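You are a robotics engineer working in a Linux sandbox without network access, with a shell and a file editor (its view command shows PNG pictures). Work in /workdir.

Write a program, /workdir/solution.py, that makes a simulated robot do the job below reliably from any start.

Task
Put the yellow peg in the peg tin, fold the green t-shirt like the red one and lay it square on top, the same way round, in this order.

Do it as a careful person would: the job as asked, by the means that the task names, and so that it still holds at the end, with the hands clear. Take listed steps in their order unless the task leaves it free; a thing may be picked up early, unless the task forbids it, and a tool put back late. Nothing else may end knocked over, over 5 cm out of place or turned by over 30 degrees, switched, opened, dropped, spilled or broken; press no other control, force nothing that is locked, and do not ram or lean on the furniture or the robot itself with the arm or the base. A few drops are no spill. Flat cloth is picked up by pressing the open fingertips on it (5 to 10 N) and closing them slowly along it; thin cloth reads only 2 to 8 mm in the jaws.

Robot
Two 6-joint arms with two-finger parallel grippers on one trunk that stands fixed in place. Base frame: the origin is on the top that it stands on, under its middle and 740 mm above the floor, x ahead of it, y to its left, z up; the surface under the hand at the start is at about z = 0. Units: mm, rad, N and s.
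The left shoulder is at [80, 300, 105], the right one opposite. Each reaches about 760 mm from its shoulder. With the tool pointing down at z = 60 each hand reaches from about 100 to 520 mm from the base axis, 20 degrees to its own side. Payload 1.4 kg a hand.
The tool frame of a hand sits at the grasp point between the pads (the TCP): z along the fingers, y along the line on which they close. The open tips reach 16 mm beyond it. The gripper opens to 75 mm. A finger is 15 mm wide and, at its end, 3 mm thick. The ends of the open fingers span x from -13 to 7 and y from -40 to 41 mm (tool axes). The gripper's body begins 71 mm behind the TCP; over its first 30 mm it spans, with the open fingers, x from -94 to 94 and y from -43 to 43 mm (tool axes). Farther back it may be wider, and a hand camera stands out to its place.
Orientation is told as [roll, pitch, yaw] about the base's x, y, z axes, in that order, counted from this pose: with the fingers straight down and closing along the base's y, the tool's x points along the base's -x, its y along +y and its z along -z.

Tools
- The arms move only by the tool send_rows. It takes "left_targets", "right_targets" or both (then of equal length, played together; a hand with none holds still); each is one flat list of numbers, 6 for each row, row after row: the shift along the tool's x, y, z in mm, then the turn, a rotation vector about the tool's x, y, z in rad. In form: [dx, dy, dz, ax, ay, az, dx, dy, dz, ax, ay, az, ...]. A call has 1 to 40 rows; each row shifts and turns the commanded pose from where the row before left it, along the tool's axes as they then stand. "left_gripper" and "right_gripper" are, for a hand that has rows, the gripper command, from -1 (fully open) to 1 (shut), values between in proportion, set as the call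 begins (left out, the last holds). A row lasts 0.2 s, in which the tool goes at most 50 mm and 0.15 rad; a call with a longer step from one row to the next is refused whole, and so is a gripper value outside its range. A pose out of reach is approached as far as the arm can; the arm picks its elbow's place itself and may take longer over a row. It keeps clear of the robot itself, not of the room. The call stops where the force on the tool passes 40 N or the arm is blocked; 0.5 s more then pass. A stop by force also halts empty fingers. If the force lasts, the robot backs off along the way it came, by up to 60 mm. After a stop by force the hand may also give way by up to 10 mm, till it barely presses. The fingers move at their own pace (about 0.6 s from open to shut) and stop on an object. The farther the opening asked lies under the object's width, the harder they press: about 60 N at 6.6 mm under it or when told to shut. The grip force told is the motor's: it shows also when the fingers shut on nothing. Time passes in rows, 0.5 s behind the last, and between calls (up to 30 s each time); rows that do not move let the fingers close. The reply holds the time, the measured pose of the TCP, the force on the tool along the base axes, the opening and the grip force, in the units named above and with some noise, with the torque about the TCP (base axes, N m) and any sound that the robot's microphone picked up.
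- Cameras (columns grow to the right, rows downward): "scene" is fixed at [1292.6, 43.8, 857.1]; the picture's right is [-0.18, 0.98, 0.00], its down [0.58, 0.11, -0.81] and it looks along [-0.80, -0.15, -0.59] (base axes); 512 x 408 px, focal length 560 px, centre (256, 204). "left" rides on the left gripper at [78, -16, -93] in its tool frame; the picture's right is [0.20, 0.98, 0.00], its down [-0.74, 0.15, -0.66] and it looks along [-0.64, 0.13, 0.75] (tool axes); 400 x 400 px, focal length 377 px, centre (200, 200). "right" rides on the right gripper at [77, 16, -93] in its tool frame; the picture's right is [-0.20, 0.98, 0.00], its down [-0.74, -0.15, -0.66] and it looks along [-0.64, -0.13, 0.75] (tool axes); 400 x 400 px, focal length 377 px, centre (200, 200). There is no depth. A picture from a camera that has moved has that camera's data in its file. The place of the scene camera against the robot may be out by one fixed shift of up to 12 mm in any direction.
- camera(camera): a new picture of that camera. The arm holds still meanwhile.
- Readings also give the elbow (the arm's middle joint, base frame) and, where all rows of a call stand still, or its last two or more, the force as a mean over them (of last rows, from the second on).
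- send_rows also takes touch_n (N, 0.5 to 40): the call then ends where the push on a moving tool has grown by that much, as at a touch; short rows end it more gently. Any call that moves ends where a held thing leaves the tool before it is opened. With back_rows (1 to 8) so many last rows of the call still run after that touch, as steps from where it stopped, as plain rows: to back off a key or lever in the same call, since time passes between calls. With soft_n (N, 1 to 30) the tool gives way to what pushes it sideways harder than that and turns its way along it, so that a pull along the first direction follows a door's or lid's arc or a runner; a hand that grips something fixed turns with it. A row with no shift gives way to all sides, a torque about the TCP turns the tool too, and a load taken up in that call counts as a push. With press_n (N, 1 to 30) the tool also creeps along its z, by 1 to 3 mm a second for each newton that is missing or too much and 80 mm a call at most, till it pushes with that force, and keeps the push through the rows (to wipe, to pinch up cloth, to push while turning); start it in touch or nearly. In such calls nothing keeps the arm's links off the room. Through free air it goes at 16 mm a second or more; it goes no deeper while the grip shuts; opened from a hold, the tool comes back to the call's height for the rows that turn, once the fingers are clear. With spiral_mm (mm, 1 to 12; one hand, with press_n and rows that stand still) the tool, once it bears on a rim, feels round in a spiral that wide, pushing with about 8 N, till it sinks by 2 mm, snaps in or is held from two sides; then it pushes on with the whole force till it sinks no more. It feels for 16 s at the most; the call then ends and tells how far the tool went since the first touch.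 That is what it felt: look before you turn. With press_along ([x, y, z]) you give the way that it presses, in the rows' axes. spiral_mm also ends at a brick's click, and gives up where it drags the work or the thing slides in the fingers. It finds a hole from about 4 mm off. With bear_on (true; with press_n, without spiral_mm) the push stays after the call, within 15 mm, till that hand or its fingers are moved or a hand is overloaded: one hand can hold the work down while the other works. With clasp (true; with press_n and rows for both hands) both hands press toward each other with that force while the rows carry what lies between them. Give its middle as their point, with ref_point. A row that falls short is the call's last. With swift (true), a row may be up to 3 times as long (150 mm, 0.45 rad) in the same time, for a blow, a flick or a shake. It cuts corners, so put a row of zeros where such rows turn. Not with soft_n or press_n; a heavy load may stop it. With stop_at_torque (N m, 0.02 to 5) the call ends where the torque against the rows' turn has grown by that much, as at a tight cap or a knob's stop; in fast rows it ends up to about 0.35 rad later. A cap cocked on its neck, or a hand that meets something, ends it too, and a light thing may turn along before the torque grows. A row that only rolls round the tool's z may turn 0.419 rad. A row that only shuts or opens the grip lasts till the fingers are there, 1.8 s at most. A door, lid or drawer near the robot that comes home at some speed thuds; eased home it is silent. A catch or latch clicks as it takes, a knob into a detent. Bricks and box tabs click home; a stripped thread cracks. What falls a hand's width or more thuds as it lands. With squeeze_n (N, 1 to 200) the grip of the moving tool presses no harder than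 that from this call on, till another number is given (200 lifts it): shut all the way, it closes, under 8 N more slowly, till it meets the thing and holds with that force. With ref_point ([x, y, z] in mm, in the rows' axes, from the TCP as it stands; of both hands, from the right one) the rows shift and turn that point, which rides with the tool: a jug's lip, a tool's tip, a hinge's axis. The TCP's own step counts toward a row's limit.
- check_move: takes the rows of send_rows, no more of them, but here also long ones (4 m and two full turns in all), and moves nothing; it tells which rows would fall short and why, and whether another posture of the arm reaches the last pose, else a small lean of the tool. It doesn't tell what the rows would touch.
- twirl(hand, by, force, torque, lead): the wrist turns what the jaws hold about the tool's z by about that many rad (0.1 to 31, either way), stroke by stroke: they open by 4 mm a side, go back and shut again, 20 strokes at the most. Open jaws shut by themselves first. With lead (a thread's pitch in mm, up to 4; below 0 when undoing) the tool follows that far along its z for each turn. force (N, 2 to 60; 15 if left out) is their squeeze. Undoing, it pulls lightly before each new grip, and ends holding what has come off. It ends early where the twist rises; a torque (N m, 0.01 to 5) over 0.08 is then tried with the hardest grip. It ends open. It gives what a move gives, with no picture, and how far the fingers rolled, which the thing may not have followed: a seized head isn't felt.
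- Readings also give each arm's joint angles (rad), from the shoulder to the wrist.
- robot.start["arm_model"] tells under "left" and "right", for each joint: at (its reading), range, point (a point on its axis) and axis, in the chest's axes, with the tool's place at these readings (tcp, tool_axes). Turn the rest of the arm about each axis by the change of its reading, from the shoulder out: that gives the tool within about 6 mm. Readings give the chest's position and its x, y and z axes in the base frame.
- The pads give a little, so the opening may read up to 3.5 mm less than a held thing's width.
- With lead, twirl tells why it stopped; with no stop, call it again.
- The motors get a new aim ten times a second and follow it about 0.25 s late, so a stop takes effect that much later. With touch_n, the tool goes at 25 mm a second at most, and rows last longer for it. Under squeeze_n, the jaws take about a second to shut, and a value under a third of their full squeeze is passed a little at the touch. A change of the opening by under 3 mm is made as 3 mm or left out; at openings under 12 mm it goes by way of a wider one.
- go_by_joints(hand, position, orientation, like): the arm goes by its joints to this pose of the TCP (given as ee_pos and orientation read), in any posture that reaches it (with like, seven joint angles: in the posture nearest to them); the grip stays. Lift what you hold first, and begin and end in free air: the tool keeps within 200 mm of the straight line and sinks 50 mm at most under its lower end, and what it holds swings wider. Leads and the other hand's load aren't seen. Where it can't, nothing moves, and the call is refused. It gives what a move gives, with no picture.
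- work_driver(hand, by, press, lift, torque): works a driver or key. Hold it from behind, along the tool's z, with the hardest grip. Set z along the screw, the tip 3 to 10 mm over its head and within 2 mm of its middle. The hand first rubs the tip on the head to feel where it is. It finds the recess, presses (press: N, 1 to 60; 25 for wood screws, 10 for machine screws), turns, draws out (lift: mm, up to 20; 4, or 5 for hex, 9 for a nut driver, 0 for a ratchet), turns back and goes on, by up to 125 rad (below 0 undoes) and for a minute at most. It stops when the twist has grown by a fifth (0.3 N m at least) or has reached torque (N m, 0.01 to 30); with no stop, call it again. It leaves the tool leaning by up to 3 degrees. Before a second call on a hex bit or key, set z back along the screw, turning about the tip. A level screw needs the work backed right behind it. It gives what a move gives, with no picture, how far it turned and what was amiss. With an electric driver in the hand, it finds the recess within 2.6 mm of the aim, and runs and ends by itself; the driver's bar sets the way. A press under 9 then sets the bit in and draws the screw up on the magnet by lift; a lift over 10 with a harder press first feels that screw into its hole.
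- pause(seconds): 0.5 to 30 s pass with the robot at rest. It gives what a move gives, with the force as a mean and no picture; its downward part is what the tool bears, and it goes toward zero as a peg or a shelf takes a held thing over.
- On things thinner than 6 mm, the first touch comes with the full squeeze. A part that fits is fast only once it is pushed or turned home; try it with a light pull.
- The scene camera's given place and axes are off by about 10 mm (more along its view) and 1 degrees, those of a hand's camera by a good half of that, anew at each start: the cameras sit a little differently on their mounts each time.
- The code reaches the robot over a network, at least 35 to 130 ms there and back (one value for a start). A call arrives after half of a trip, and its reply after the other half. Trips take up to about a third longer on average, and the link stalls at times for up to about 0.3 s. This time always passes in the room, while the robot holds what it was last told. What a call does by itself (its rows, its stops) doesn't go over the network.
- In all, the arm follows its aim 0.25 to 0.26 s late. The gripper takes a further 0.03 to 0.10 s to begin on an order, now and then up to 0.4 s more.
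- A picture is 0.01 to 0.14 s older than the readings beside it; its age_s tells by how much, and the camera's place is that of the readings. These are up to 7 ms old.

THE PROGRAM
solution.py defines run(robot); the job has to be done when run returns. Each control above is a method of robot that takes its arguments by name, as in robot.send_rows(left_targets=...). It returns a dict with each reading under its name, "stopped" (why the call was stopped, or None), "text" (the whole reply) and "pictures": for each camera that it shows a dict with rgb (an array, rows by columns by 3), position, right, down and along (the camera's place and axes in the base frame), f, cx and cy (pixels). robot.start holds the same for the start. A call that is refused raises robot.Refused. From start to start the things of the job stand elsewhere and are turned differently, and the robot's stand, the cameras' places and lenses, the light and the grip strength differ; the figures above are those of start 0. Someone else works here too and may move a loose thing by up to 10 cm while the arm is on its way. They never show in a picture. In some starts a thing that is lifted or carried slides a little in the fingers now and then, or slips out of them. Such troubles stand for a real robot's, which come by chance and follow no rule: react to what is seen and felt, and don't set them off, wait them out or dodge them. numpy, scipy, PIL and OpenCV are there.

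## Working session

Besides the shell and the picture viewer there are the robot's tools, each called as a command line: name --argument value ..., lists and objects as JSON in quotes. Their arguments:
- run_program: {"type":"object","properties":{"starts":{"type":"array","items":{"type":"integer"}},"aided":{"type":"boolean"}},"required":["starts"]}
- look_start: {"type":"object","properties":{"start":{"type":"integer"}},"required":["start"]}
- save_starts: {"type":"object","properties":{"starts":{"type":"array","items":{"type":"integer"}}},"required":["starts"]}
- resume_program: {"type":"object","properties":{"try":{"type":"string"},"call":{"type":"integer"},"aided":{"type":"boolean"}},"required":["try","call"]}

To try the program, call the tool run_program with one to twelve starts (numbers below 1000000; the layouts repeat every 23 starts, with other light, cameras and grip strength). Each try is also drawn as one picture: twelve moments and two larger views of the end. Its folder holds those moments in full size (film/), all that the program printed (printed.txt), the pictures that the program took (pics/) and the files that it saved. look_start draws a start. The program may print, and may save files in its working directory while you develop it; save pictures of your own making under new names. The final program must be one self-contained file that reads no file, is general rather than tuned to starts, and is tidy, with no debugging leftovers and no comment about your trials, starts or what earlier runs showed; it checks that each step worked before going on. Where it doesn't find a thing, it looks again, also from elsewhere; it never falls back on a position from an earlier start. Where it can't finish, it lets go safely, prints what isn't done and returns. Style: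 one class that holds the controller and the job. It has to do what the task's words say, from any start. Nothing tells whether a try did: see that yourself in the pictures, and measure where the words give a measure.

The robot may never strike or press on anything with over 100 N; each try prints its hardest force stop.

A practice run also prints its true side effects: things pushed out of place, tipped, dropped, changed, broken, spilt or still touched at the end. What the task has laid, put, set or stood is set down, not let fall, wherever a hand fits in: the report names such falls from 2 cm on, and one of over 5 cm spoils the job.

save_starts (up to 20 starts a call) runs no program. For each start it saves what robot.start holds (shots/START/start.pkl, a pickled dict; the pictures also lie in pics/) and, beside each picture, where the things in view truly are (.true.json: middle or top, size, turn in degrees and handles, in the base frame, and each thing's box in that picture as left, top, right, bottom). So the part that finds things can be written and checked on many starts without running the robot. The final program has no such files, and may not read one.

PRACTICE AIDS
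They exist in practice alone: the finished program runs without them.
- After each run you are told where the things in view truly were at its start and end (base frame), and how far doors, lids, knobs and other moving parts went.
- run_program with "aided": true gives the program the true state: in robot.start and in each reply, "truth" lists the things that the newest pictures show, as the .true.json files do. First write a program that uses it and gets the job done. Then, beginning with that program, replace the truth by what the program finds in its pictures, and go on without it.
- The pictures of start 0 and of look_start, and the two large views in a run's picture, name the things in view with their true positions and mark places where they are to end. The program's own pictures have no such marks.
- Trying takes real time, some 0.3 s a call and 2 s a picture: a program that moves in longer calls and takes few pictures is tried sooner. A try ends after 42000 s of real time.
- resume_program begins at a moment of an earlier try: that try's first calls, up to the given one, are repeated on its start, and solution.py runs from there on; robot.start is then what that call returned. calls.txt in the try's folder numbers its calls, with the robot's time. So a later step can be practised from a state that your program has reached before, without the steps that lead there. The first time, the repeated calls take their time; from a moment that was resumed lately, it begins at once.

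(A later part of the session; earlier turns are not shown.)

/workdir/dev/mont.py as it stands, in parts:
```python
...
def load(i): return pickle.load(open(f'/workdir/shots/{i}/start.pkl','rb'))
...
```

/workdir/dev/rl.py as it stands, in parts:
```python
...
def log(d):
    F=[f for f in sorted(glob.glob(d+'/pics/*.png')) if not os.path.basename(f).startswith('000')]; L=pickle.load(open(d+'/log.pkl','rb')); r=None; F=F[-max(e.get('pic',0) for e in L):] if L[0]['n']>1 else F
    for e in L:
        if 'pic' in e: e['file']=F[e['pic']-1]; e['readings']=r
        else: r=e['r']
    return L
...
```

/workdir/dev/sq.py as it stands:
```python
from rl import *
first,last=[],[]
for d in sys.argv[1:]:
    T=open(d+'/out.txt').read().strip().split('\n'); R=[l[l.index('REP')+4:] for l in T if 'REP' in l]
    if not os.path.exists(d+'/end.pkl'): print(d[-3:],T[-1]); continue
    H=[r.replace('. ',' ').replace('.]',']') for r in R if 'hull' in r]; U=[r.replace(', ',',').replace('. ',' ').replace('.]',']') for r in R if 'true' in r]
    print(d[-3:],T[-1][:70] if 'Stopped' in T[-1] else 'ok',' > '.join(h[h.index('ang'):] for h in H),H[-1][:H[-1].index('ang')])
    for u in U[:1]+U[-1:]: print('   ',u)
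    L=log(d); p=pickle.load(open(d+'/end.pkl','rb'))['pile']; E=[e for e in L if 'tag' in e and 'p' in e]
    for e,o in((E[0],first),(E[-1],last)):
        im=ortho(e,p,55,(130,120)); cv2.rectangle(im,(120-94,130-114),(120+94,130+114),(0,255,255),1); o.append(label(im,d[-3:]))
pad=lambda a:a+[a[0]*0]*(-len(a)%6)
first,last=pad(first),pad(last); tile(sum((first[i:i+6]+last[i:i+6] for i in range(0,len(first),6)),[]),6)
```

run_program --starts '[622,624,626,627,628,632,633,638,640,641,642,643]' --aided true

```text
start 622: the program ran to its end; ended at 318 s after 136 calls; force stops 0; side effects: none; picture: runs/051_start622/film.png
truly, at the start (base frame, mm): yellow peg middle [559.0, -326.0, 8.0], turned -97.0 degrees; camp tin top [369.0, -279.0, 4.0], turned 101.0 degrees; green t-shirt middle [328.0, 71.0, 2.0], its own corners (two of the hem, then the upper outer ends) [[566.0, 228.0, 2.0], [552.0, -105.0, 2.0], [203.0, -176.0, 3.0], [224.0, 328.0, 3.0]], the middle of its top edge [125.0, 80.0, 2.0], 100% lying open; dolly peg middle [381.0, -316.0, 12.0], turned -169.0 degrees; dolly peg middle [365.0, -299.0, 12.0], turned 11.0 degrees; peg tin middle [369.0, -279.0, 18.0], turned 101.0 degrees; folded red t-shirt middle [439.0, 394.0, 31.0], turned 89.0 degrees; folded blue t-shirt middle [440.0, 404.0, 10.0], turned 86.0 degrees
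truly, at the end (base frame, mm): yellow peg middle [370.0, -259.0, 12.0], turned -169.0 degrees; camp tin top [369.0, -279.0, 4.0], turned 101.0 degrees; green t-shirt middle [439.0, 391.0, 53.0], its own corners (two of the hem, then the upper outer ends) [[333.0, 354.0, 53.0], [342.0, 442.0, 48.0], [410.0, 341.0, 55.0], [402.0, 427.0, 50.0]], the middle of its top edge [338.0, 385.0, 49.0], 26% lying open; dolly peg middle [365.0, -299.0, 12.0], turned 11.0 degrees; folded red t-shirt middle [439.0, 394.0, 31.0], turned 89.0 degrees; dolly peg middle [381.0, -316.0, 12.0], turned -169.0 degrees; peg tin middle [369.0, -279.0, 18.0], turned 101.0 degrees; folded blue t-shirt middle [440.0, 404.0, 10.0], turned 86.0 degrees

start 624: the program ran to its end; ended at 342 s after 146 calls; force stops 0; side effects: none; picture: runs/051_start624/film.png
truly, at the start (base frame, mm): yellow peg middle [563.0, -205.0, 8.0], turned -58.0 degrees; camp tin top [492.0, -324.0, 4.0], turned 95.0 degrees; green t-shirt middle [296.0, 48.0, 2.0], its own corners (two of the hem, then the upper outer ends) [[532.0, 208.0, 2.0], [523.0, -125.0, 2.0], [174.0, -201.0, 3.0], [189.0, 303.0, 2.0]], the middle of its top edge [93.0, 54.0, 2.0], 100% lying open; dolly peg middle [487.0, -343.0, 12.0], turned 5.0 degrees; peg tin middle [492.0, -324.0, 18.0], turned 95.0 degrees; dolly peg middle [501.0, -361.0, 12.0], turned -175.0 degrees; folded red t-shirt middle [444.0, 461.0, 31.0], turned 104.0 degrees; folded blue t-shirt middle [442.0, 463.0, 10.0], turned 102.0 degrees; lamp battery middle [270.0, -620.0, 141.0], turned 94.0 degrees; battery charger middle [440.0, -680.0, 150.0], turned -90.0 degrees; lamp battery middle [270.0, -700.0, 141.0], turned 97.0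 degrees
truly, at the end (base frame, mm): yellow peg middle [486.0, -305.0, 12.0], turned 5.0 degrees; camp tin top [492.0, -324.0, 4.0], turned 95.0 degrees; green t-shirt middle [443.0, 463.0, 54.0], its own corners (two of the hem, then the upper outer ends) [[336.0, 406.0, 50.0], [329.0, 486.0, 51.0], [423.0, 455.0, 51.0], [439.0, 481.0, 46.0]], the middle of its top edge [351.0, 437.0, 60.0], 27% lying open; lamp battery middle [270.0, -620.0, 141.0], turned 94.0 degrees; folded red t-shirt middle [444.0, 461.0, 31.0], turned 104.0 degrees; lamp battery middle [270.0, -700.0, 141.0], turned 97.0 degrees; folded blue t-shirt middle [442.0, 463.0, 10.0], turned 102.0 degrees; kitchen scale middle [120.0, -680.0, 129.0], turned 180.0 degrees; battery charger middle [440.0, -680.0, 150.0], turned -90.0 degrees; dolly peg middle [487.0, -343.0, 12.0], turned 5.0 degrees; dolly peg middle [501.0, -361.0, 12.0], turned -175.0 degrees; peg tin middle [492.0, -324.0, 18.0], turned 95.0 degrees

start 626: the program ran to its end; ended at 347 s after 140 calls; force stops 0; side effects: none; picture: runs/051_start626/film.png
truly, at the start (base frame, mm): yellow peg middle [425.0, -208.0, 8.0], turned -144.0 degrees; camp tin top [286.0, -239.0, 4.0], turned 84.0 degrees; green t-shirt middle [366.0, 131.0, 2.0], its own corners (two of the hem, then the upper outer ends) [[599.0, 295.0, 2.0], [596.0, -38.0, 2.0], [249.0, -120.0, 3.0], [254.0, 385.0, 3.0]], the middle of its top edge [163.0, 133.0, 2.0], 100% lying open; dolly peg middle [287.0, -277.0, 12.0], turned 174.0 degrees; peg tin middle [286.0, -239.0, 18.0], turned 84.0 degrees; dolly peg middle [277.0, -257.0, 12.0], turned -6.0 degrees
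truly, at the end (base frame, mm): yellow peg middle [298.0, -214.0, 12.0], turned 174.0 degrees; camp tin top [286.0, -239.0, 4.0], turned 84.0 degrees; green t-shirt middle [377.0, 568.0, 54.0], its own corners (two of the hem, then the upper outer ends) [[284.0, 502.0, 56.0], [266.0, 587.0, 49.0], [364.0, 563.0, 51.0], [340.0, 579.0, 46.0]], the middle of its top edge [281.0, 541.0, 49.0], 27% lying open; lamp battery middle [270.0, -520.0, 141.0], turned 94.0 degrees; battery charger middle [440.0, -580.0, 150.0], turned -90.0 degrees; dolly peg middle [287.0, -277.0, 12.0], turned 174.0 degrees; dolly peg middle [277.0, -257.0, 12.0], turned -6.0 degrees; peg tin middle [286.0, -239.0, 18.0], turned 84.0 degrees; folded red t-shirt middle [375.0, 580.0, 31.0], turned 104.0 degrees; folded blue t-shirt middle [373.0, 582.0, 10.0], turned 101.0 degrees

start 627: the program ran to its end; ended at 357 s after 145 calls; force stops 0; side effects: none; picture: runs/051_start627/film.png
truly, at the start (base frame, mm): yellow peg middle [498.0, -290.0, 8.0], turned -80.0 degrees; camp tin top [359.0, -364.0, 4.0], turned 106.0 degrees; green t-shirt middle [461.0, 17.0, 2.0], its own corners (two of the hem, then the upper outer ends) [[690.0, 187.0, 2.0], [695.0, -146.0, 2.0], [350.0, -237.0, 3.0], [342.0, 267.0, 3.0]], the middle of its top edge [258.0, 14.0, 2.0], 100% lying open; peg tin middle [359.0, -364.0, 18.0], turned 106.0 degrees; dolly peg middle [358.0, -384.0, 12.0], turned 16.0 degrees; dolly peg middle [375.0, -399.0, 12.0], turned -164.0 degrees; folded red t-shirt middle [366.0, 442.0, 31.0], turned 70.0 degrees; folded blue t-shirt middle [371.0, 447.0, 10.0], turned 68.0 degrees
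truly, at the end (base frame, mm): yellow peg middle [357.0, -346.0, 12.0], turned 15.0 degrees; camp tin top [359.0, -364.0, 4.0], turned 106.0 degrees; green t-shirt middle [378.0, 443.0, 54.0], its own corners (two of the hem, then the upper outer ends) [[266.0, 446.0, 52.0], [314.0, 531.0, 45.0], [363.0, 457.0, 51.0], [359.0, 490.0, 48.0]], the middle of its top edge [278.0, 465.0, 56.0], 27% lying open; folded red t-shirt middle [366.0, 442.0, 31.0], turned 70.0 degrees; dolly peg middle [358.0, -384.0, 12.0], turned 16.0 degrees; peg tin middle [359.0, -364.0, 18.0], turned 106.0 degrees; dolly peg middle [375.0, -399.0, 12.0], turned -164.0 degrees; folded blue t-shirt middle [371.0, 447.0, 10.0], turned 68.0 degrees

start 628: the program ran to its end; ended at 354 s after 140 calls; force stops 0; side effects: none; picture: runs/051_start628/film.png
truly, at the start (base frame, mm): yellow peg middle [523.0, -215.0, 8.0], turned -65.0 degrees; camp tin top [326.0, -161.0, 4.0], turned 94.0 degrees; green t-shirt middle [348.0, 156.0, 2.0], its own corners (two of the hem, then the upper outer ends) [[585.0, 315.0, 2.0], [574.0, -18.0, 2.0], [225.0, -92.0, 3.0], [241.0, 412.0, 3.0]], the middle of its top edge [145.0, 163.0, 2.0], 100% lying open; dolly peg middle [334.0, -198.0, 12.0], turned -176.0 degrees; dolly peg middle [321.0, -180.0, 12.0], turned 4.0 degrees; peg tin middle [326.0, -161.0, 18.0], turned 94.0 degrees; folded red t-shirt middle [422.0, 504.0, 31.0], turned 102.0 degrees; folded blue t-shirt middle [419.0, 506.0, 10.0], turned 100.0 degrees
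truly, at the end (base frame, mm): yellow peg middle [330.0, -138.0, 12.0], turned 5.0 degrees; camp tin top [326.0, -161.0, 4.0], turned 94.0 degrees; green t-shirt middle [425.0, 498.0, 55.0], its own corners (two of the hem, then the upper outer ends) [[328.0, 442.0, 49.0], [318.0, 526.0, 43.0], [416.0, 437.0, 62.0], [394.0, 540.0, 50.0]], the middle of its top edge [327.0, 486.0, 50.0], 25% lying open; lamp battery middle [220.0, -520.0, 141.0], turned 94.0 degrees; battery charger middle [390.0, -580.0, 150.0], turned -90.0 degrees; kitchen scale tare button middle [15.0, -494.0, 139.0], slid to -0.0 (shut 0.0, open 2.0); kitchen scale middle [70.0, -580.0, 129.0], turned 180.0 degrees; folded red t-shirt middle [421.0, 504.0, 31.0], turned 102.0 degrees; folded blue t-shirt middle [419.0, 506.0, 10.0], turned 100.0 degrees; dolly peg middle [334.0, -198.0, 12.0], turned -176.0 degrees; dolly peg middle [321.0, -180.0, 12.0], turned 4.0 degrees; peg tin middle [326.0, -161.0, 18.0], turned 94.0 degrees
truly, parts that move: kitchen scale tare button slides from 0 (shut) to 2 (open) mm: -0 at the start, -0 to -0 on the way, -0 at the end

start 632: the program ran to its end; ended at 337 s after 140 calls; force stops 0; side effects: none; picture: runs/051_start632/film.png
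truly, at the start (base frame, mm): yellow peg middle [503.0, -252.0, 8.0], turned 91.0 degrees; camp tin top [385.0, -307.0, 4.0], turned 68.0 degrees; green t-shirt middle [345.0, 21.0, 2.0], its own corners (two of the hem, then the upper outer ends) [[566.0, 201.0, 2.0], [586.0, -131.0, 2.0], [246.0, -238.0, 3.0], [214.0, 265.0, 3.0]], the middle of its top edge [143.0, 8.0, 2.0], 100% lying open; peg tin middle [385.0, -307.0, 18.0], turned 68.0 degrees; dolly peg middle [371.0, -322.0, 12.0], turned -22.0 degrees; dolly peg middle [375.0, -344.0, 12.0], turned 158.0 degrees; folded red t-shirt middle [362.0, 424.0, 31.0], turned 81.0 degrees; folded blue t-shirt middle [365.0, 438.0, 10.0], turned 79.0 degrees
truly, at the end (base frame, mm): yellow peg middle [395.0, -287.0, 12.0], turned -21.0 degrees; camp tin top [385.0, -307.0, 4.0], turned 68.0 degrees; green t-shirt middle [360.0, 423.0, 54.0], its own corners (two of the hem, then the upper outer ends) [[245.0, 421.0, 48.0], [278.0, 499.0, 48.0], [334.0, 395.0, 55.0], [346.0, 474.0, 51.0]], the middle of its top edge [263.0, 439.0, 48.0], 26% lying open; folded red t-shirt middle [362.0, 424.0, 31.0], turned 81.0 degrees; folded blue t-shirt middle [365.0, 438.0, 10.0], turned 79.0 degrees; dolly peg middle [375.0, -344.0, 12.0], turned 158.0 degrees; dolly peg middle [371.0, -322.0, 12.0], turned -22.0 degrees; peg tin middle [385.0, -307.0, 18.0], turned 68.0 degrees; kitchen scale tare button middle [15.0, -644.0, 139.0], slid to -0.0 (shut 0.0, open 2.0); battery charger middle [390.0, -730.0, 150.0], turned -90.0 degrees; kitchen scale middle [70.0, -730.0, 129.0], turned 180.0 degrees
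truly, parts that move: kitchen scale tare button slides from 0 (shut) to 2 (open) mm: -0 at the start, -0 to -0 on the way, -0 at the end

start 633: the program ran to its end; ended at 388 s after 162 calls; force stops 0; side effects: none; picture: runs/051_start633/film.png
truly, at the start (base frame, mm): yellow peg middle [511.0, -317.0, 8.0], turned 84.0 degrees; camp tin top [351.0, -311.0, 4.0], turned 124.0 degrees; green t-shirt middle [345.0, 55.0, 2.0], its own corners (two of the hem, then the upper outer ends) [[566.0, 235.0, 2.0], [586.0, -97.0, 2.0], [246.0, -204.0, 3.0], [215.0, 299.0, 3.0]], the middle of its top edge [142.0, 42.0, 2.0], 100% lying open; dolly peg middle [376.0, -340.0, 12.0], turned -146.0 degrees; peg tin middle [351.0, -311.0, 18.0], turned 124.0 degrees; dolly peg middle [356.0, -331.0, 12.0], turned 34.0 degrees; folded red t-shirt middle [362.0, 487.0, 31.0], turned 71.0 degrees; folded blue t-shirt middle [367.0, 493.0, 10.0], turned 69.0 degrees; battery charger middle [440.0, -680.0, 150.0], turned -90.0 degrees
truly, at the end (base frame, mm): yellow peg middle [346.0, -294.0, 12.0], turned 35.0 degrees; camp tin top [351.0, -311.0, 4.0], turned 124.0 degrees; green t-shirt middle [369.0, 490.0, 54.0], its own corners (two of the hem, then the upper outer ends) [[242.0, 502.0, 58.0], [297.0, 589.0, 48.0], [322.0, 454.0, 57.0], [384.0, 475.0, 59.0]], the middle of its top edge [276.0, 501.0, 51.0], 29% lying open; lamp battery middle [270.0, -620.0, 141.0], turned 94.0 degrees; folded red t-shirt middle [362.0, 488.0, 31.0], turned 71.0 degrees; dolly peg middle [356.0, -331.0, 12.0], turned 34.0 degrees; peg tin middle [351.0, -311.0, 18.0], turned 124.0 degrees; dolly peg middle [376.0, -340.0, 12.0], turned -146.0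 degrees; folded blue t-shirt middle [367.0, 493.0, 10.0], turned 69.0 degrees; lamp battery middle [270.0, -700.0, 141.0], turned 97.0 degrees; kitchen scale middle [120.0, -680.0, 129.0], turned 180.0 degrees; battery charger middle [440.0, -680.0, 150.0], turned -90.0 degrees

start 638: the program ran to its end; ended at 373 s after 151 calls; force stops 0; side effects: none; picture: runs/051_start638/film.png
truly, at the start (base frame, mm): yellow peg middle [515.0, -236.0, 8.0], turned 60.0 degrees; camp tin top [469.0, -116.0, 4.0], turned 96.0 degrees; green t-shirt middle [355.0, 179.0, 2.0], its own corners (two of the hem, then the upper outer ends) [[591.0, 340.0, 2.0], [582.0, 7.0, 2.0], [233.0, -70.0, 3.0], [247.0, 434.0, 3.0]], the middle of its top edge [152.0, 184.0, 2.0], 100% lying open; dolly peg middle [477.0, -153.0, 12.0], turned -174.0 degrees; dolly peg middle [463.0, -135.0, 12.0], turned 6.0 degrees; peg tin middle [469.0, -116.0, 18.0], turned 96.0 degrees; lamp battery middle [270.0, -520.0, 141.0], turned 94.0 degrees; kitchen scale middle [120.0, -580.0, 129.0], turned 180.0 degrees
truly, at the end (base frame, mm): yellow peg middle [469.0, -92.0, 12.0], turned 6.0 degrees; camp tin top [469.0, -116.0, 4.0], turned 96.0 degrees; green t-shirt middle [320.0, 564.0, 54.0], its own corners (two of the hem, then the upper outer ends) [[215.0, 516.0, 48.0], [223.0, 598.0, 48.0], [307.0, 553.0, 51.0], [305.0, 590.0, 47.0]], the middle of its top edge [224.0, 547.0, 48.0], 26% lying open; lamp battery middle [270.0, -520.0, 141.0], turned 94.0 degrees; kitchen scale tare button middle [65.0, -494.0, 139.0], slid to -0.0 (shut 0.0, open 2.0); kitchen scale middle [120.0, -580.0, 129.0], turned 180.0 degrees; battery charger middle [440.0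, -580.0, 150.0], turned -90.0 degrees; folded red t-shirt middle [321.0, 568.0, 31.0], turned 96.0 degrees; folded blue t-shirt middle [319.0, 573.0, 10.0], turned 93.0 degrees
truly, parts that move: kitchen scale tare button slides from 0 (shut) to 2 (open) mm: -0 at the start, -0 to -0 on the way, -0 at the end

start 640: the program ran to its end; ended at 358 s after 143 calls; force stops 0; side effects: none; picture: runs/051_start640/film.png
truly, at the start (base frame, mm): yellow peg middle [509.0, -238.0, 8.0], turned 66.0 degrees; camp tin top [352.0, -314.0, 4.0], turned 55.0 degrees; green t-shirt middle [321.0, 61.0, 2.0], its own corners (two of the hem, then the upper outer ends) [[538.0, 246.0, 2.0], [565.0, -85.0, 2.0], [227.0, -199.0, 3.0], [186.0, 304.0, 3.0]], the middle of its top edge [119.0, 45.0, 2.0], 100% lying open; peg tin middle [352.0, -314.0, 18.0], turned 55.0 degrees; dolly peg middle [336.0, -326.0, 12.0], turned -35.0 degrees; dolly peg middle [335.0, -348.0, 12.0], turned 145.0 degrees; folded red t-shirt middle [486.0, 396.0, 31.0], turned 94.0 degrees; folded blue t-shirt middle [484.0, 403.0, 10.0], turned 91.0 degrees; lamp battery middle [270.0, -620.0, 141.0], turned 94.0 degrees; battery charger middle [440.0, -680.0, 150.0], turned -90.0 degrees
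truly, at the end (base frame, mm): yellow peg middle [371.0, -301.0, 12.0], turned -38.0 degrees; camp tin top [352.0, -314.0, 4.0], turned 55.0 degrees; green t-shirt middle [488.0, 400.0, 53.0], its own corners (two of the hem, then the upper outer ends) [[382.0, 350.0, 49.0], [379.0, 434.0, 53.0], [468.0, 363.0, 54.0], [453.0, 444.0, 52.0]], the middle of its top edge [393.0, 381.0, 57.0], 27% lying open; lamp battery middle [270.0, -620.0, 141.0], turned 94.0 degrees; dolly peg middle [335.0, -348.0, 12.0], turned 145.0 degrees; dolly peg middle [336.0, -326.0, 12.0], turned -35.0 degrees; peg tin middle [352.0, -314.0, 18.0], turned 55.0 degrees; folded red t-shirt middle [486.0, 397.0, 31.0], turned 94.0 degrees; kitchen scale middle [120.0, -680.0, 129.0], turned 180.0 degrees; battery charger middle [440.0, -680.0, 150.0], turned -90.0 degrees; folded blue t-shirt middle [484.0, 403.0, 10.0], turned 91.0 degrees

start 641: the program ran to its end; ended at 451 s after 167 calls; force stops 0; side effects: none; picture: runs/051_start641/film.png
truly, at the start (base frame, mm): yellow peg middle [550.0, -78.0, 8.0], turned 119.0 degrees; camp tin top [404.0, -212.0, 4.0], turned 94.0 degrees; green t-shirt middle [325.0, 166.0, 2.0], its own corners (two of the hem, then the upper outer ends) [[563.0, 323.0, 2.0], [549.0, -10.0, 2.0], [199.0, -81.0, 3.0], [221.0, 423.0, 3.0]], the middle of its top edge [122.0, 175.0, 2.0], 100% lying open; dolly peg middle [412.0, -250.0, 12.0], turned -176.0 degrees; dolly peg middle [398.0, -231.0, 12.0], turned 4.0 degrees; peg tin middle [404.0, -212.0, 18.0], turned 94.0 degrees; folded red t-shirt middle [381.0, 565.0, 31.0], turned 91.0 degrees; battery charger middle [440.0, -580.0, 150.0], turned -90.0 degrees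; lamp battery middle [270.0, -600.0, 141.0], turned 97.0 degrees; kitchen scale middle [120.0, -580.0, 129.0], turned 180.0 degrees
truly, at the end (base frame, mm): yellow peg middle [403.0, -189.0, 12.0], turned -177.0 degrees; camp tin top [404.0, -212.0, 4.0], turned 94.0 degrees; green t-shirt middle [381.0, 562.0, 54.0], its own corners (two of the hem, then the upper outer ends) [[276.0, 514.0, 48.0], [284.0, 618.0, 48.0], [367.0, 566.0, 51.0], [358.0, 608.0, 54.0]], the middle of its top edge [280.0, 551.0, 54.0], 26% lying open; lamp battery middle [270.0, -520.0, 141.0], turned 94.0 degrees; lamp battery middle [270.0, -600.0, 141.0], turned 97.0 degrees; kitchen scale middle [120.0, -580.0, 129.0], turned 180.0 degrees; battery charger middle [440.0, -580.0, 150.0], turned -90.0 degrees; folded red t-shirt middle [381.0, 565.0, 31.0], turned 91.0 degrees; dolly peg middle [398.0, -231.0, 12.0], turned 4.0 degrees; dolly peg middle [412.0, -250.0, 12.0], turned -176.0 degrees; folded blue t-shirt middle [382.0, 573.0, 10.0], turned 88.0 degrees; peg tin middle [404.0, -212.0, 18.0], turned 94.0 degrees

start 642: the program ran to its end; ended at 370 s after 153 calls; force stops 0; side effects: none; picture: runs/051_start642/film.png
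truly, at the start (base frame, mm): yellow peg middle [565.0, -92.0, 8.0], turned -67.0 degrees; camp tin top [395.0, -203.0, 4.0], turned 111.0 degrees; green t-shirt middle [329.0, 167.0, 2.0], its own corners (two of the hem, then the upper outer ends) [[573.0, 315.0, 2.0], [547.0, -17.0, 2.0], [195.0, -75.0, 3.0], [234.0, 428.0, 3.0]], the middle of its top edge [127.0, 183.0, 2.0], 100% lying open; dolly peg middle [413.0, -237.0, 12.0], turned -159.0 degrees; dolly peg middle [395.0, -224.0, 12.0], turned 21.0 degrees; peg tin middle [395.0, -203.0, 18.0], turned 111.0 degrees; kitchen scale tare button middle [65.0, -494.0, 139.0], slid to -0.0 (shut 0.0, open 2.0); kitchen scale middle [120.0, -580.0, 129.0], turned 180.0 degrees
truly, at the end (base frame, mm): yellow peg middle [388.0, -188.0, 12.0], turned 21.0 degrees; camp tin top [395.0, -203.0, 4.0], turned 111.0 degrees; green t-shirt middle [323.0, 537.0, 53.0], its own corners (two of the hem, then the upper outer ends) [[214.0, 477.0, 50.0], [234.0, 608.0, 48.0], [297.0, 487.0, 55.0], [275.0, 556.0, 47.0]], the middle of its top edge [220.0, 539.0, 50.0], 29% lying open; lamp battery middle [270.0, -520.0, 141.0], turned 94.0 degrees; kitchen scale tare button middle [65.0, -494.0, 139.0], slid to -0.0 (shut 0.0, open 2.0); kitchen scale middle [120.0, -580.0, 129.0], turned 180.0 degrees; battery charger middle [440.0, -580.0, 150.0], turned -90.0 degrees; folded red t-shirt middle [323.0, 544.0, 31.0], turned 89.0 degrees; folded blue t-shirt middle [324.0, 554.0, 10.0], turned 86.0 degrees; dolly peg middle [395.0, -224.0, 12.0], turned 21.0 degrees; dolly peg middle [413.0, -237.0, 12.0], turned -159.0 degrees; peg tin middle [395.0, -203.0, 18.0], turned 111.0 degrees
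truly, parts that move: kitchen scale tare button slides from 0 (shut) to 2 (open) mm: -0 at the start, -0 to -0 on the way, -0 at the end

start 643: the program ran to its end; ended at 333 s after 141 calls; force stops 0; side effects: none; picture: runs/051_start643/film.png
truly, at the start (base frame, mm): yellow peg middle [464.0, -291.0, 8.0], turned -58.0 degrees; camp tin top [262.0, -186.0, 4.0], turned 66.0 degrees; green t-shirt middle [338.0, 168.0, 2.0], its own corners (two of the hem, then the upper outer ends) [[582.0, 315.0, 2.0], [555.0, -17.0, 2.0], [203.0, -75.0, 3.0], [244.0, 428.0, 3.0]], the middle of its top edge [136.0, 184.0, 2.0], 100% lying open; dolly peg middle [251.0, -223.0, 12.0], turned 156.0 degrees; peg tin middle [262.0, -186.0, 18.0], turned 66.0 degrees; dolly peg middle [248.0, -201.0, 12.0], turned -24.0 degrees; folded red t-shirt middle [467.0, 524.0, 31.0], turned 98.0 degrees; lamp battery middle [270.0, -520.0, 141.0], turned 94.0 degrees; folded blue t-shirt middle [465.0, 528.0, 10.0], turned 95.0 degrees; battery charger middle [440.0, -580.0, 150.0], turned -90.0 degrees; kitchen scale middle [120.0, -580.0, 129.0], turned 180.0 degrees
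truly, at the end (base frame, mm): yellow peg middle [275.0, -164.0, 12.0], turned -24.0 degrees; camp tin top [262.0, -186.0, 4.0], turned 66.0 degrees; green t-shirt middle [485.0, 529.0, 54.0], its own corners (two of the hem, then the upper outer ends) [[378.0, 470.0, 49.0], [368.0, 556.0, 53.0], [471.0, 474.0, 60.0], [460.0, 588.0, 53.0]], the middle of its top edge [391.0, 516.0, 47.0], 27% lying open; lamp battery middle [270.0, -520.0, 141.0], turned 94.0 degrees; kitchen scale middle [120.0, -580.0, 129.0], turned 180.0 degrees; battery charger middle [440.0, -580.0, 150.0], turned -90.0 degrees; dolly peg middle [251.0, -223.0, 12.0], turned 156.0 degrees; dolly peg middle [248.0, -201.0, 12.0], turned -24.0 degrees; peg tin middle [262.0, -186.0, 18.0], turned 66.0 degrees; folded red t-shirt middle [467.0, 524.0, 31.0], turned 98.0 degrees; folded blue t-shirt middle [465.0, 528.0, 10.0], turned 95.0 degrees; wind-up lantern crank middle [432.0, -800.0, 339.0], turned to 0.0 degrees (shut 0.0, open 360.0)
truly, parts that move: wind-up lantern crank turns from 0 (shut) to 360 (open) degrees: 0 at the start, 0 to 0 on the way, 0 at the end
```

```bash
cd /workdir/dev; cmp job.py job_051.py; python3 sq.py ../runs/051_*; grep -H '!!' ../runs/051_*/out.txt; python3 hem.py ../runs/051_* | cut -c1-170
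```

```text
622 ok ang 0 fold -1 collar -3 > ang 4 fold 1 collar -7 hull [-116 -102] [104  92] 
      true [[-106,-96],[107,-88],[86,88],[-91,90]] ang 1 hem [-103  -87] neck [-94  -1] top 89.0 red [0 0]
      true [[-105,-98],[107,-87],[83,87],[-106,82]] ang 2 hem [-105  -98] neck [-101  -11] top 81.0 red [0 0]
624 ok ang -2 fold 9 collar 12 > ang -1 fold 8 collar 8 > ang -2 fold 2 collar 3 hull [-111  -89] [106  96] 
      true [[-115,-74],[99,-77],[91,98],[-95,101]] ang -1 hem [-116  -97] neck [-92  17] top 86.0 red [0 0]
      true [[-116,-81],[100,-83],[86,92],[-107,96]] ang -1 hem [-118 -106] neck [-96  -1] top 80.0 red [0 0]
626 ok ang 0 fold -10 collar -10 > ang 2 fold -11 collar -13 hull [-114 -113] [99 88] 
      true [[-106,-109],[97,-99],[83,77],[-93,88]] ang 0 hem [-105 -100] neck [-96 -11] top 84.0 red [0 0]
      true [[-106,-109],[97,-99],[79,77],[-99,86]] ang 0 hem [-106 -105] neck [-100  -17] top 84.0 red [0 0]
627 ok ang 3 fold 11 collar 4 > ang 6 fold 10 collar 0 > ang 4 fold 4 collar -3 hull [-105 -101] [110  99] 
      true [[-97,-87],[112,-75],[94,100],[-78,98]] ang 2 hem [-96 -80] neck [-84   2] top 90.0 red [0 0]
      true [[-97,-87],[109,-80],[93,96],[-93,84]] ang 3 hem [-95 -79] neck [-91  -8] top 82.0 red [0 0]
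628 ok ang -4 fold -3 collar 0 > ang -2 fold -5 collar -3 hull [-104 -101] [105  94] 
      true [[-110,-94],[102,-88],[87,74],[-83,88]] ang -1 hem [-105  -93] neck [-90   8] top 87.0 red [0 0]
      true [[-110,-95],[101,-88],[82,75],[-89,88]] ang -1 hem [-105  -97] neck [-97   2] top 86.0 red [-1  0]
632 ok ang -7 fold -1 collar 9 > ang -2 fold -3 collar 5 hull [-114  -94] [95 97] 
      true [[-122,-79],[86,-94],[97,81],[-88,104]] ang -5 hem [-114  -94] neck [-93   6] top 85.0 red [0 0]
      true [[-122,-79],[84,-93],[97,81],[-92,102]] ang -5 hem [-115  -95] neck [-100   -1] top 81.0 red [0 0]
633 ok ang 0 fold 3 collar -6 > ang 0 fold 2 collar -5 hull [-120 -104] [ 99 100] 
      true [[-118,-72],[106,-80],[90,94],[-87,110]] ang -3 hem [-118  -92] neck [-83  -8] top 83.0 red [-0  1]
      true [[-118,-73],[106,-80],[89,94],[-91,110]] ang -3 hem [-118  -95] neck [-86 -15] top 82.0 red [-0  1]
638 ok ang -5 fold -4 collar 0 > ang -2 fold -5 collar -2 hull [-107 -103] [104  95] 
      true [[-112,-95],[94,-88],[92,89],[-95,92]] ang 0 hem [-111  -95] neck [-95  -5] top 82.0 red [0 0]
      true [[-112,-95],[94,-87],[89,88],[-96,92]] ang 1 hem [-111  -94] neck [-99 -11] top 81.0 red [0 0]
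640 ok ang -1 fold 7 collar 12 > ang 2 fold 10 collar 10 > ang 4 fold 5 collar 3 hull [-113  -93] [108  99] 
      true [[-104,-85],[105,-78],[96,100],[-94,86]] ang 3 hem [-103  -94] neck [-88   6] top 88.0 red [0 1]
      true [[-106,-94],[103,-78],[94,98],[-108,80]] ang 5 hem [-107 -104] neck [-94  -8] top 83.0 red [0 1]
641 ok ang 3 fold 3 collar -6 > ang 5 fold 5 collar -5 hull [-111  -99] [111 101] 
      true [[-105,-101],[107,-87],[85,89],[-94,88]] ang 2 hem [-106  -94] neck [-96  -7] top 84.0 red [0 0]
      true [[-105,-101],[107,-86],[82,88],[-99,87]] ang 2 hem [-106  -96] neck [-101  -12] top 79.0 red [0 0]
642 ok ang -1 fold -7 collar 1 > ang 3 fold -9 collar -5 hull [-111 -110] [107  91] 
      true [[-105,-107],[105,-91],[87,93],[-92,94]] ang 2 hem [-108  -89] neck [-96   0] top 81.0 red [0 0]
      true [[-105,-108],[103,-90],[85,93],[-94,93]] ang 2 hem [-108  -90] neck [-103   -7] top 77.0 red [0 0]
643 ok ang -6 fold -1 collar 5 > ang -4 fold -2 collar 4 hull [-103  -94] [122  97] 
      true [[-99,-84],[110,-90],[115,87],[-76,104]] ang -3 hem [-94 -86] neck [-72   8] top 83.0 red [0 0]
      true [[-99,-85],[109,-90],[112,87],[-86,101]] ang -3 hem [-96 -94] neck [-76   3] top 77.0 red [0 0]
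051 622 seen [5, 3] true n0   4 touch [21. 11.] shut [27. 15.] shift  -13 true  -19 end [376. 376.] neck-end  40 hem-end  40 hem-neck   0
051 624 seen [3, -1] true n0   5 touch [19. 10.] shut [28. 14.] shift  -17 true  -14 end [370. 373.] neck-end  38 hem-end  48 hem-neck  11
051 626 seen [6, 2] true n0   7 touch [26.  5.] shut [32. 12.] shift  -17 true  -20 end [370. 371.] neck-end  37 hem-end  44 hem-neck   7
051 627 seen [0, 0] true n0   1 touch [13. 13.] shut [20. 19.] shift  -14 true  -20 end [373. 372.] neck-end  35 hem-end  42 hem-neck   7
051 628 seen [8, -1] true n0   3 touch [24.  8.] shut [34. 11.] shift  -19 true  -21 end [367. 369.] neck-end  37 hem-end  46 hem-neck   9
051 632 seen [1, 2] true n0   2 touch [11. 15.] shut [20. 23.] shift  -16 true  -21 end [369. 372.] neck-end  34 hem-end  43 hem-neck   9
051 633 seen [5, 4] true n0   8 touch [21. 15.] shut [29. 22.] shift  -11 true  -13 end [374. 375.] neck-end  30 hem-end  47 hem-neck  17
051 638 seen [4, 9] true n0   5 touch [22. 14.] shut [33. 17.] shift  -15 true  -23 end [369. 372.] neck-end  34 hem-end  40 hem-neck   6
051 640 seen [0, -3] true n0   1 touch [15.  9.] shut [21. 14.] shift  -20 true  -19 end [368. 367.] neck-end  40 hem-end  48 hem-neck   8
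051 641 seen [-2, -1] true n0  -1 touch [14.  8.] shut [23. 12.] shift  -27 true  -35 end [360. 359.] neck-end  40 hem-end  40 hem-neck   0
051 642 seen [4, -6] true n0   0 touch [22.  1.] shut [35.  7.] shift  -24 true  -20 end [368. 364.] neck-end  43 hem-end  48 hem-neck   5
051 643 seen [1, -1] true n0   1 touch [17.  8.] shut [26. 14.] shift  -21 true  -19 end [368. 366.] neck-end  30 hem-end  48 hem-neck  18
```

View /workdir/view/t.png

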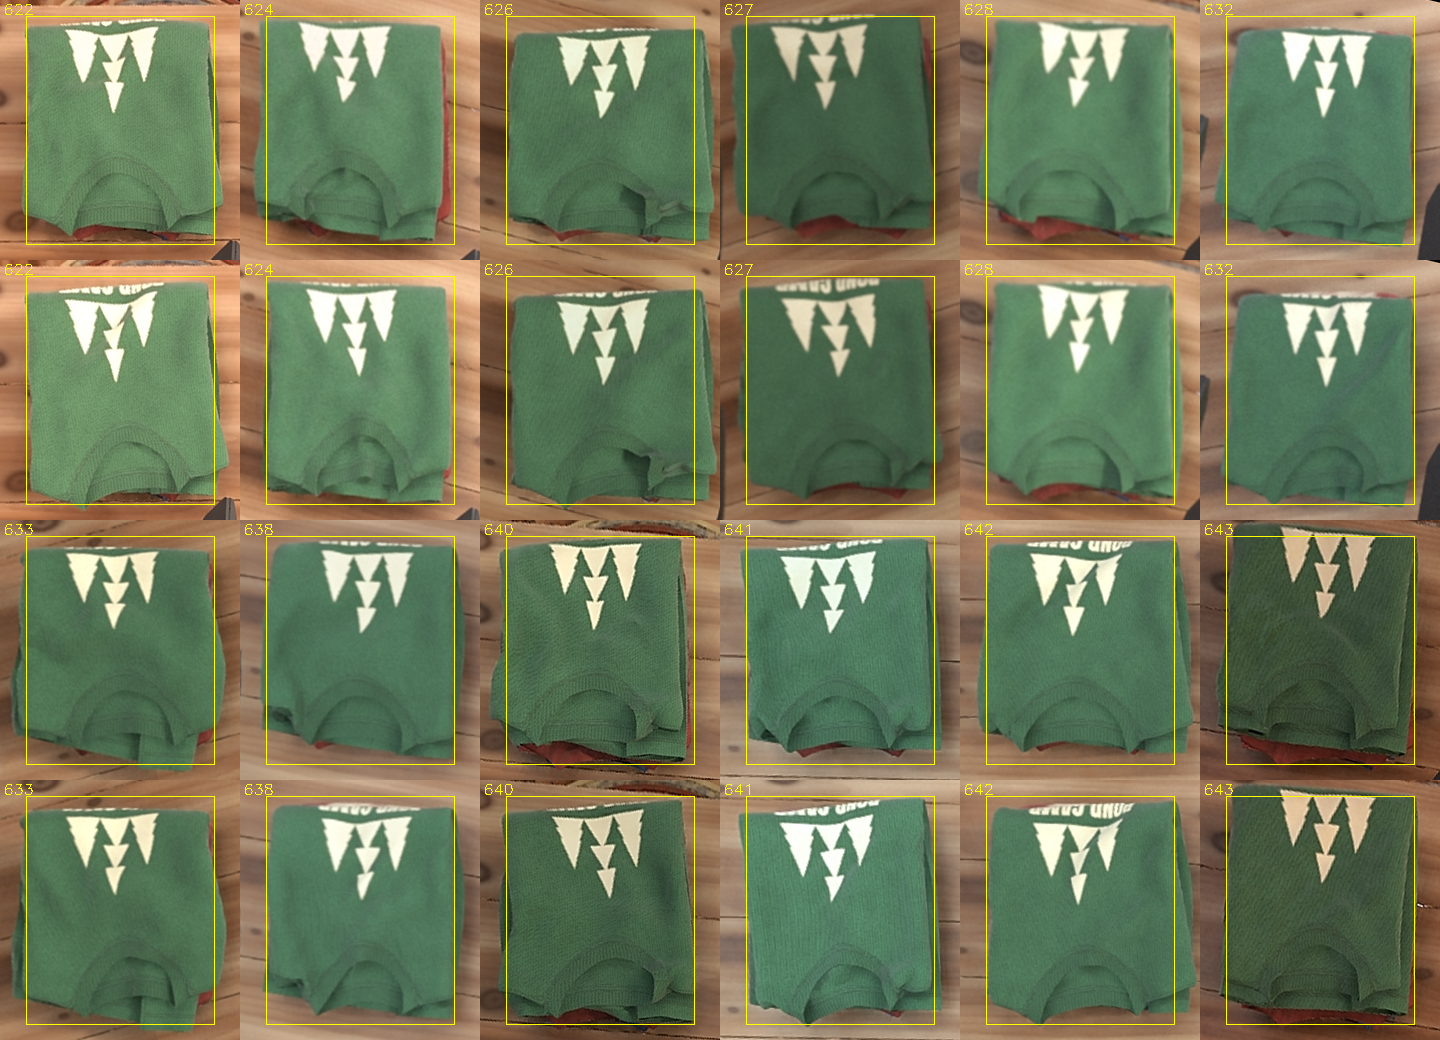

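```bash
cd /workdir/dev; cat > cnt.py <<'E'
from rl import *
for d in sys.argv[1:]:
    L=pickle.load(open(d+'/log.pkl','rb')); c={}
    for e in L: c.setdefault(e['stage'],[0,0,0]); c[e['stage']][e['name']=='camera']+=1; c[e['stage']][2]+=sum(e['k'].get(h+'_gripper')==1 for h in J.HANDS) if e['name']=='send_rows' else 0
    print(d[-3:],' '.join('%s %d/%d/%d'%(k.split()[0][:4]+k.split()[-1][:2],*v) for k,v in c.items()))
E
python3 cnt.py ../runs/049_* ../runs/051_*; grep -h "find the" ../runs/051_start641/out.txt | cut -c1-110 | sed -n 6,40p
```

```text
598 lookta 13/9/0 puttti 14/5/1 foldin 19/5/2 foldac 18/6/2 turnsh 8/3/0 linipi 8/3/0 layipi 6/0/1 squapi 19/4/0 sidesi 1/1/0
600 lookta 13/9/0 puttti 17/8/1 foldin 20/6/2 foldac 19/7/2 turnsh 8/3/0 linipi 10/5/0 layipi 6/0/1 squapi 7/2/0 sidesi 1/1/0
602 lookta 14/10/0 puttti 14/5/1 foldin 20/6/2 foldac 18/6/2 turnsh 8/3/0 linipi 8/3/0 layipi 6/0/1 squapi 13/3/0 sidesi 1/1/0
606 lookta 14/10/0 puttti 15/6/1 foldin 20/6/2 foldac 18/6/2 turnsh 8/3/0 linipi 8/3/0 layipi 6/0/1 squapi 13/3/0 sidesi 1/1/0
607 lookta 13/9/0 puttti 14/5/1 foldin 21/7/2 foldac 19/7/2 turnsh 12/7/0 linipi 14/9/0 layipi 6/0/1 squapi 13/3/0 sidesi 1/1/0
608 lookta 13/9/0 puttti 14/5/1 foldin 20/6/2 foldac 18/6/2 turnsh 8/3/0 linipi 8/3/0 layipi 6/0/1 squapi 13/3/0 sidesi 1/1/0
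611 lookta 14/10/0 puttti 16/7/1 foldin 21/7/2 foldac 18/6/2 turnsh 8/3/0 linipi 10/5/0 layipi 6/0/1 squapi 7/2/0 sidesi 1/1/0
612 lookta 14/10/0 puttti 17/8/1 foldin 20/6/2 foldac 19/7/2 turnsh 7/2/0 linipi 9/4/0 layipi 6/0/1 squapi 19/4/0
613 lookta 14/10/0 puttti 14/5/1 foldin 21/7/2 foldac 19/7/2 turnsh 8/3/0 linipi 10/5/0 layipi 6/0/1 squapi 13/3/0 sidesi 1/1/0
614 lookta 13/9/0 puttti 15/6/1 foldin 20/6/2 foldac 19/7/2 turnsh 8/3/0 linipi 8/3/0 layipi 6/0/1 squapi 7/2/0 sidesi 1/1/0
616 lookta 13/9/0 puttti 14/5/1 foldin 19/5/2 foldac 19/7/2 turnsh 8/3/0 linipi 8/3/0 layipi 6/0/1 squapi 7/2/0 sidesi 1/1/0
617 lookta 13/9/0 puttti 15/6/1 foldin 21/7/2 foldac 18/6/2 turnsh 8/3/0 linipi 8/3/0 layipi 6/0/1 squapi 7/2/0 sidesi 1/1/0
622 lookta 13/9/0 puttti 15/6/1 foldin 20/6/2 foldac 19/7/2 turnsh 7/2/0 linipi 9/4/0 layipi 6/0/1 squapi 7/2/0 sidesi 1/1/0
624 lookta 13/9/0 puttti 14/5/1 foldin 21/7/2 foldac 24/7/2 turnsh 7/2/0 linipi 8/3/0 layipi 6/0/1 squapi 13/3/0 sidesi 1/1/0
626 lookta 13/9/0 puttti 15/6/1 foldin 20/6/2 foldac 19/7/2 turnsh 8/3/0 linipi 10/5/0 layipi 6/0/1 squapi 7/2/0 sidesi 1/1/0
627 lookta 14/10/0 puttti 15/6/1 foldin 19/5/2 foldac 18/6/2 turnsh 8/3/0 linipi 10/5/0 layipi 6/0/1 squapi 13/3/0 sidesi 1/1/0
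628 lookta 13/9/0 puttti 14/5/1 foldin 21/7/2 foldac 19/7/2 turnsh 8/3/0 linipi 10/5/0 layipi 6/0/1 squapi 7/2/0 sidesi 1/1/0
632 lookta 13/9/0 puttti 15/6/1 foldin 20/6/2 foldac 19/7/2 turnsh 8/3/0 linipi 10/5/0 layipi 6/0/1 squapi 7/2/0 sidesi 1/1/0
633 lookta 13/9/0 puttti 15/6/1 foldin 21/7/2 foldac 18/6/2 turnsh 8/3/0 linipi 26/11/0 layipi 6/0/1 squapi 7/2/0 sidesi 1/1/0
638 lookta 13/9/0 puttti 15/6/1 foldin 20/6/2 foldac 19/7/2 turnsh 8/3/0 linipi 18/8/0 layipi 6/0/1 squapi 7/2/0 sidesi 1/1/0
640 lookta 13/9/0 puttti 15/6/1 foldin 20/6/2 foldac 19/7/2 turnsh 8/3/0 linipi 8/3/0 layipi 6/0/1 squapi 13/3/0 sidesi 1/1/0
641 lookta 14/10/0 puttti 18/9/1 foldin 25/11/2 foldac 18/6/2 turnsh 8/3/0 linipi 18/8/0 layipi 6/0/1 squapi 7/2/0 sidesi 1/1/0
642 lookta 13/9/0 puttti 15/6/1 foldin 21/7/2 foldac 19/7/2 turnsh 8/3/0 linipi 18/8/0 layipi 6/0/1 squapi 7/2/0 sidesi 1/1/0
643 lookta 13/9/0 puttti 14/5/1 foldin 21/7/2 foldac 18/6/2 turnsh 7/2/0 linipi 15/5/0 layipi 6/0/1 squapi 7/2/0 sidesi 1/1/0
#30 t=92.0 w=395 find the yellow peg pic 13 [538. -92. 148.] 0.57
#32 t=100.3 w=429 find the yellow peg pic 14 [ 600. -412.   36.] 0.4
#34 t=108.8 w=469 find the yellow peg pic 15 [550. -80. 124.] 1.16
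#50 t=136.6 w=637 find the peg tin pic 19 [ 406. -214.    3.] 1.37
#50 t=136.6 w=637 find the yellow peg pic 19 [ 406. -190.    0.] 1.31
#53 t=142.5 w=671 find the green shirt pic 20 [342. 168.  -3.] 1.17
#64 t=176.0 w=1985 find the green shirt pic 22 [342. 160.  -3.] 0.99
#66 t=184.3 w=2022 find the green shirt pic 23 [340. 158.  -3.] 1.28
#77 t=211.3 w=2689 find the folded shirt pic 25 [329.  170.4  -5.3 434.5 172.9] 0.9
#79 t=219.4 w=2719 find the folded shirt pic 26 [332.4 170.7  -5.2 434.5 172.9] 0.9
#81 t=227.5 w=2754 find the folded shirt pic 27 [322.9 172.   -5.  434.5 172.7] 0.9
#83 t=235.5 w=2791 find the folded shirt pic 28 [327.5 171.5  -4.9 434.5 173.8] 0.9
#85 t=243.9 w=2822 find the folded shirt pic 29 [332.6 170.9  -4.9 434.5 173.5] 0.9
#87 t=252.3 w=2856 find the folded shirt pic 30 [333.3 171.2  -5.  434.5 172.5] 0.9
#94 t=267.3 w=3111 find the folded shirt pic 31 [377.5  62.2  -1.  439.8 171.7] 1
#111 t=300.8 w=3625 find the folded shirt pic 36 [466.4  56.8 178.3 212.2 184.1] 1
#113 t=303.5 w=3636 find the red shirt pic 37 [380. 570.   4.] 0.75
#115 t=311.4 w=3664 find the red shirt pic 38 [372. 568.   4.] 1.09
#122 t=335.2 w=4227 find the folded shirt pic 39 [411.3 157.8   2.2 212.4 187.3] 1
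#124 t=337.9 w=4238 find the red shirt pic 40 [378. 568.   5.] 0.94
#126 t=346.3 w=4267 find the red shirt pic 41 [374. 566.   1.] 1.08
#133 t=362.7 w=4681 find the folded shirt pic 42 [373.5 334.4   2.2 208.  187. ] 1
#135 t=364.9 w=4691 find the red shirt pic 43 [378. 570.   4.] 0.96
#137 t=373.2 w=4727 find the red shirt pic 44 [372. 568.   4.] 1.09
#144 t=388.7 w=5028 find the folded shirt pic 45 [379.5 339.    3.8 208.5 187. ] 1
#146 t=390.7 w=5037 find the red shirt pic 46 [372. 568.   5.] 0.95
#148 t=399.0 w=5071 find the red shirt pic 47 [374. 566.   1.] 1.09
#156 t=424.7 w=5644 find the folded shirt pic 48 [378.  565.1   4.1 207.4 192. ] 1
#163 t=440.2 w=5816 find the folded shirt pic 49 [374.8 565.6   5.4 209.2 190.9] 1
```

```bash
cd /workdir/dev; for n in 633 638 642 643; do echo $n; sed -n '/===== turning/,/===== laying/p' ../runs/051_start$n/out.txt | grep -e "find" -e "truth.*yaw" | cut -c1-110 | sed 's/^#[0-9]* t=[0-9.]* w=[0-9]* //' | awk '/truth/{if(t++)next}1'; done; sed -n '/===== folding the shirt/,/neck left/p' ../runs/051_start624/out.txt | grep -e find -e stroke | cut -c1-130
```

```text
633
find the red shirt pic 29 [360. 496. -15.] 0.9
find the red shirt pic 30 [360. 494. -15.] 1.13
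      truth {'centre': [362.0, 487.0, 31.0], 'yaw': 71.0, 'tilt': 0, 'foot_top_z': [21.0, 42.0]}
find the folded shirt pic 31 [424.9 170.3 309.8 217.4 194.4] 1
find the red shirt pic 32 [356. 496. -15.] 0.94
find the red shirt pic 33 [360. 494. -15.] 1.13
find the folded shirt pic 34 [318.7 270.1 345.6 210.3 196.6] 1
find the red shirt pic 35 [360. 492. -15.] 0.93
find the red shirt pic 36 [356. 494. -15.] 1.13
find the folded shirt pic 37 [313.4 270.  346.  209.8 197.2] 1
find the red shirt pic 38 [362. 492. -15.] 0.93
find the red shirt pic 39 [358. 494. -15.] 1.13
find the folded shirt pic 40 [312.8 270.2 346.2 209.9 197.9] 1
find the red shirt pic 41 [356. 494. -15.] 0.94
find the red shirt pic 42 [360. 494. -15.] 1.13
638
find the red shirt pic 29 [324. 574.   8.] 0.84
find the red shirt pic 30 [318. 568.   5.] 1.12
      truth {'centre': [321.0, 568.0, 31.0], 'yaw': 96.0, 'tilt': 0, 'foot_top_z': [21.0, 42.0]}
find the folded shirt pic 31 [412.2 160.4   2.8 211.4 183.8] 1
find the red shirt pic 32 [316. 572.  10.] 0.95
find the red shirt pic 33 [322. 572.   8.] 1.12
find the folded shirt pic 34 [350.9 344.2   9.1 207.4 180.5] 1
find the red shirt pic 35 [320. 568.   5.] 0.93
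find the red shirt pic 36 [314. 566.   5.] 1.12
find the folded shirt pic 37 [346.8 341.2   7.4 207.5 181.6] 1
find the red shirt pic 38 [322. 568.   5.] 0.94
find the red shirt pic 39 [312. 570.  10.] 1.13
642
find the red shirt pic 30 [316. 550.   1.] 0.92
find the red shirt pic 31 [318. 548.  -1.] 1.14
      truth {'centre': [323.0, 544.0, 31.0], 'yaw': 89.0, 'tilt': 0, 'foot_top_z': [21.0, 42.0]}
find the folded shirt pic 32 [408.9 153.  351.7 210.7 192.1] 1
find the red shirt pic 33 [314. 548.   1.] 0.93
find the red shirt pic 34 [318. 548.   1.] 1.14
find the folded shirt pic 35 [326.5 314.1 364.8 205.2 193.6] 1
find the red shirt pic 36 [314. 548.   1.] 0.93
find the red shirt pic 37 [318. 548.   1.] 1.14
find the folded shirt pic 38 [323.8 314.9 362.5 205.4 193.1] 1
find the red shirt pic 39 [314. 548.   1.] 0.93
find the red shirt pic 40 [316. 548.   1.] 1.14
643
find the red shirt pic 28 [472. 530.  10.] 1.04
      truth {'centre': [467.0, 524.0, 31.0], 'yaw': 98.0, 'tilt': 0, 'foot_top_z': [21.0, 42.0]}
find the folded shirt pic 29 [408.7 160.    6.7 217.5 178.7] 1
find the red shirt pic 30 [474. 532.   9.] 1.09
find the folded shirt pic 31 [487.5 303.8   9.1 192.5 178.3] 1
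find the red shirt pic 32 [470. 530.   8.] 1.1
find the folded shirt pic 33 [499.8 304.6   8.  190.5 178. ] 1
find the red shirt pic 34 [472. 532.   9.] 1.09
#71 t=183.1 w=2881 stroke left [425.  53.   4.] err [ 2. -2. 10.] F [ 6. -4.  6.] gap 75.1
#72 t=184.9 w=2975 stroke left [480.  59.   6.] err [-12.  -0.  11.] F [-9.  4.  1.] gap 75.1
#73 t=185.8 w=3019 stroke left [488.  60.   6.] err [-16.   1.  12.] F [ 2. -2.  6.] gap 74.9
#76 t=190.6 w=3090 find the folded shirt pic 22 [3.587e+02 5.920e+01 3.000e-01 4.250e+02 1.759e+02] 1
#78 t=196.7 w=3130 stroke left [481.  23.   5.] err [ 2.  2. 11.] F [ 2. -1.  6.] gap 75.1
#79 t=198.5 w=3190 stroke left [486.  20.   6.] err [-6.  4. 12.] F [ 9. -5.  7.] gap 75.1
#80 t=199.5 w=3219 stroke left [493.  16.   7.] err [-5.  3. 13.] F [ 1. -1.  4.] gap 75.1
#83 t=204.6 w=3271 find the folded shirt pic 23 [369.2  56.3  -0.9 430.3 175.3] 1
```

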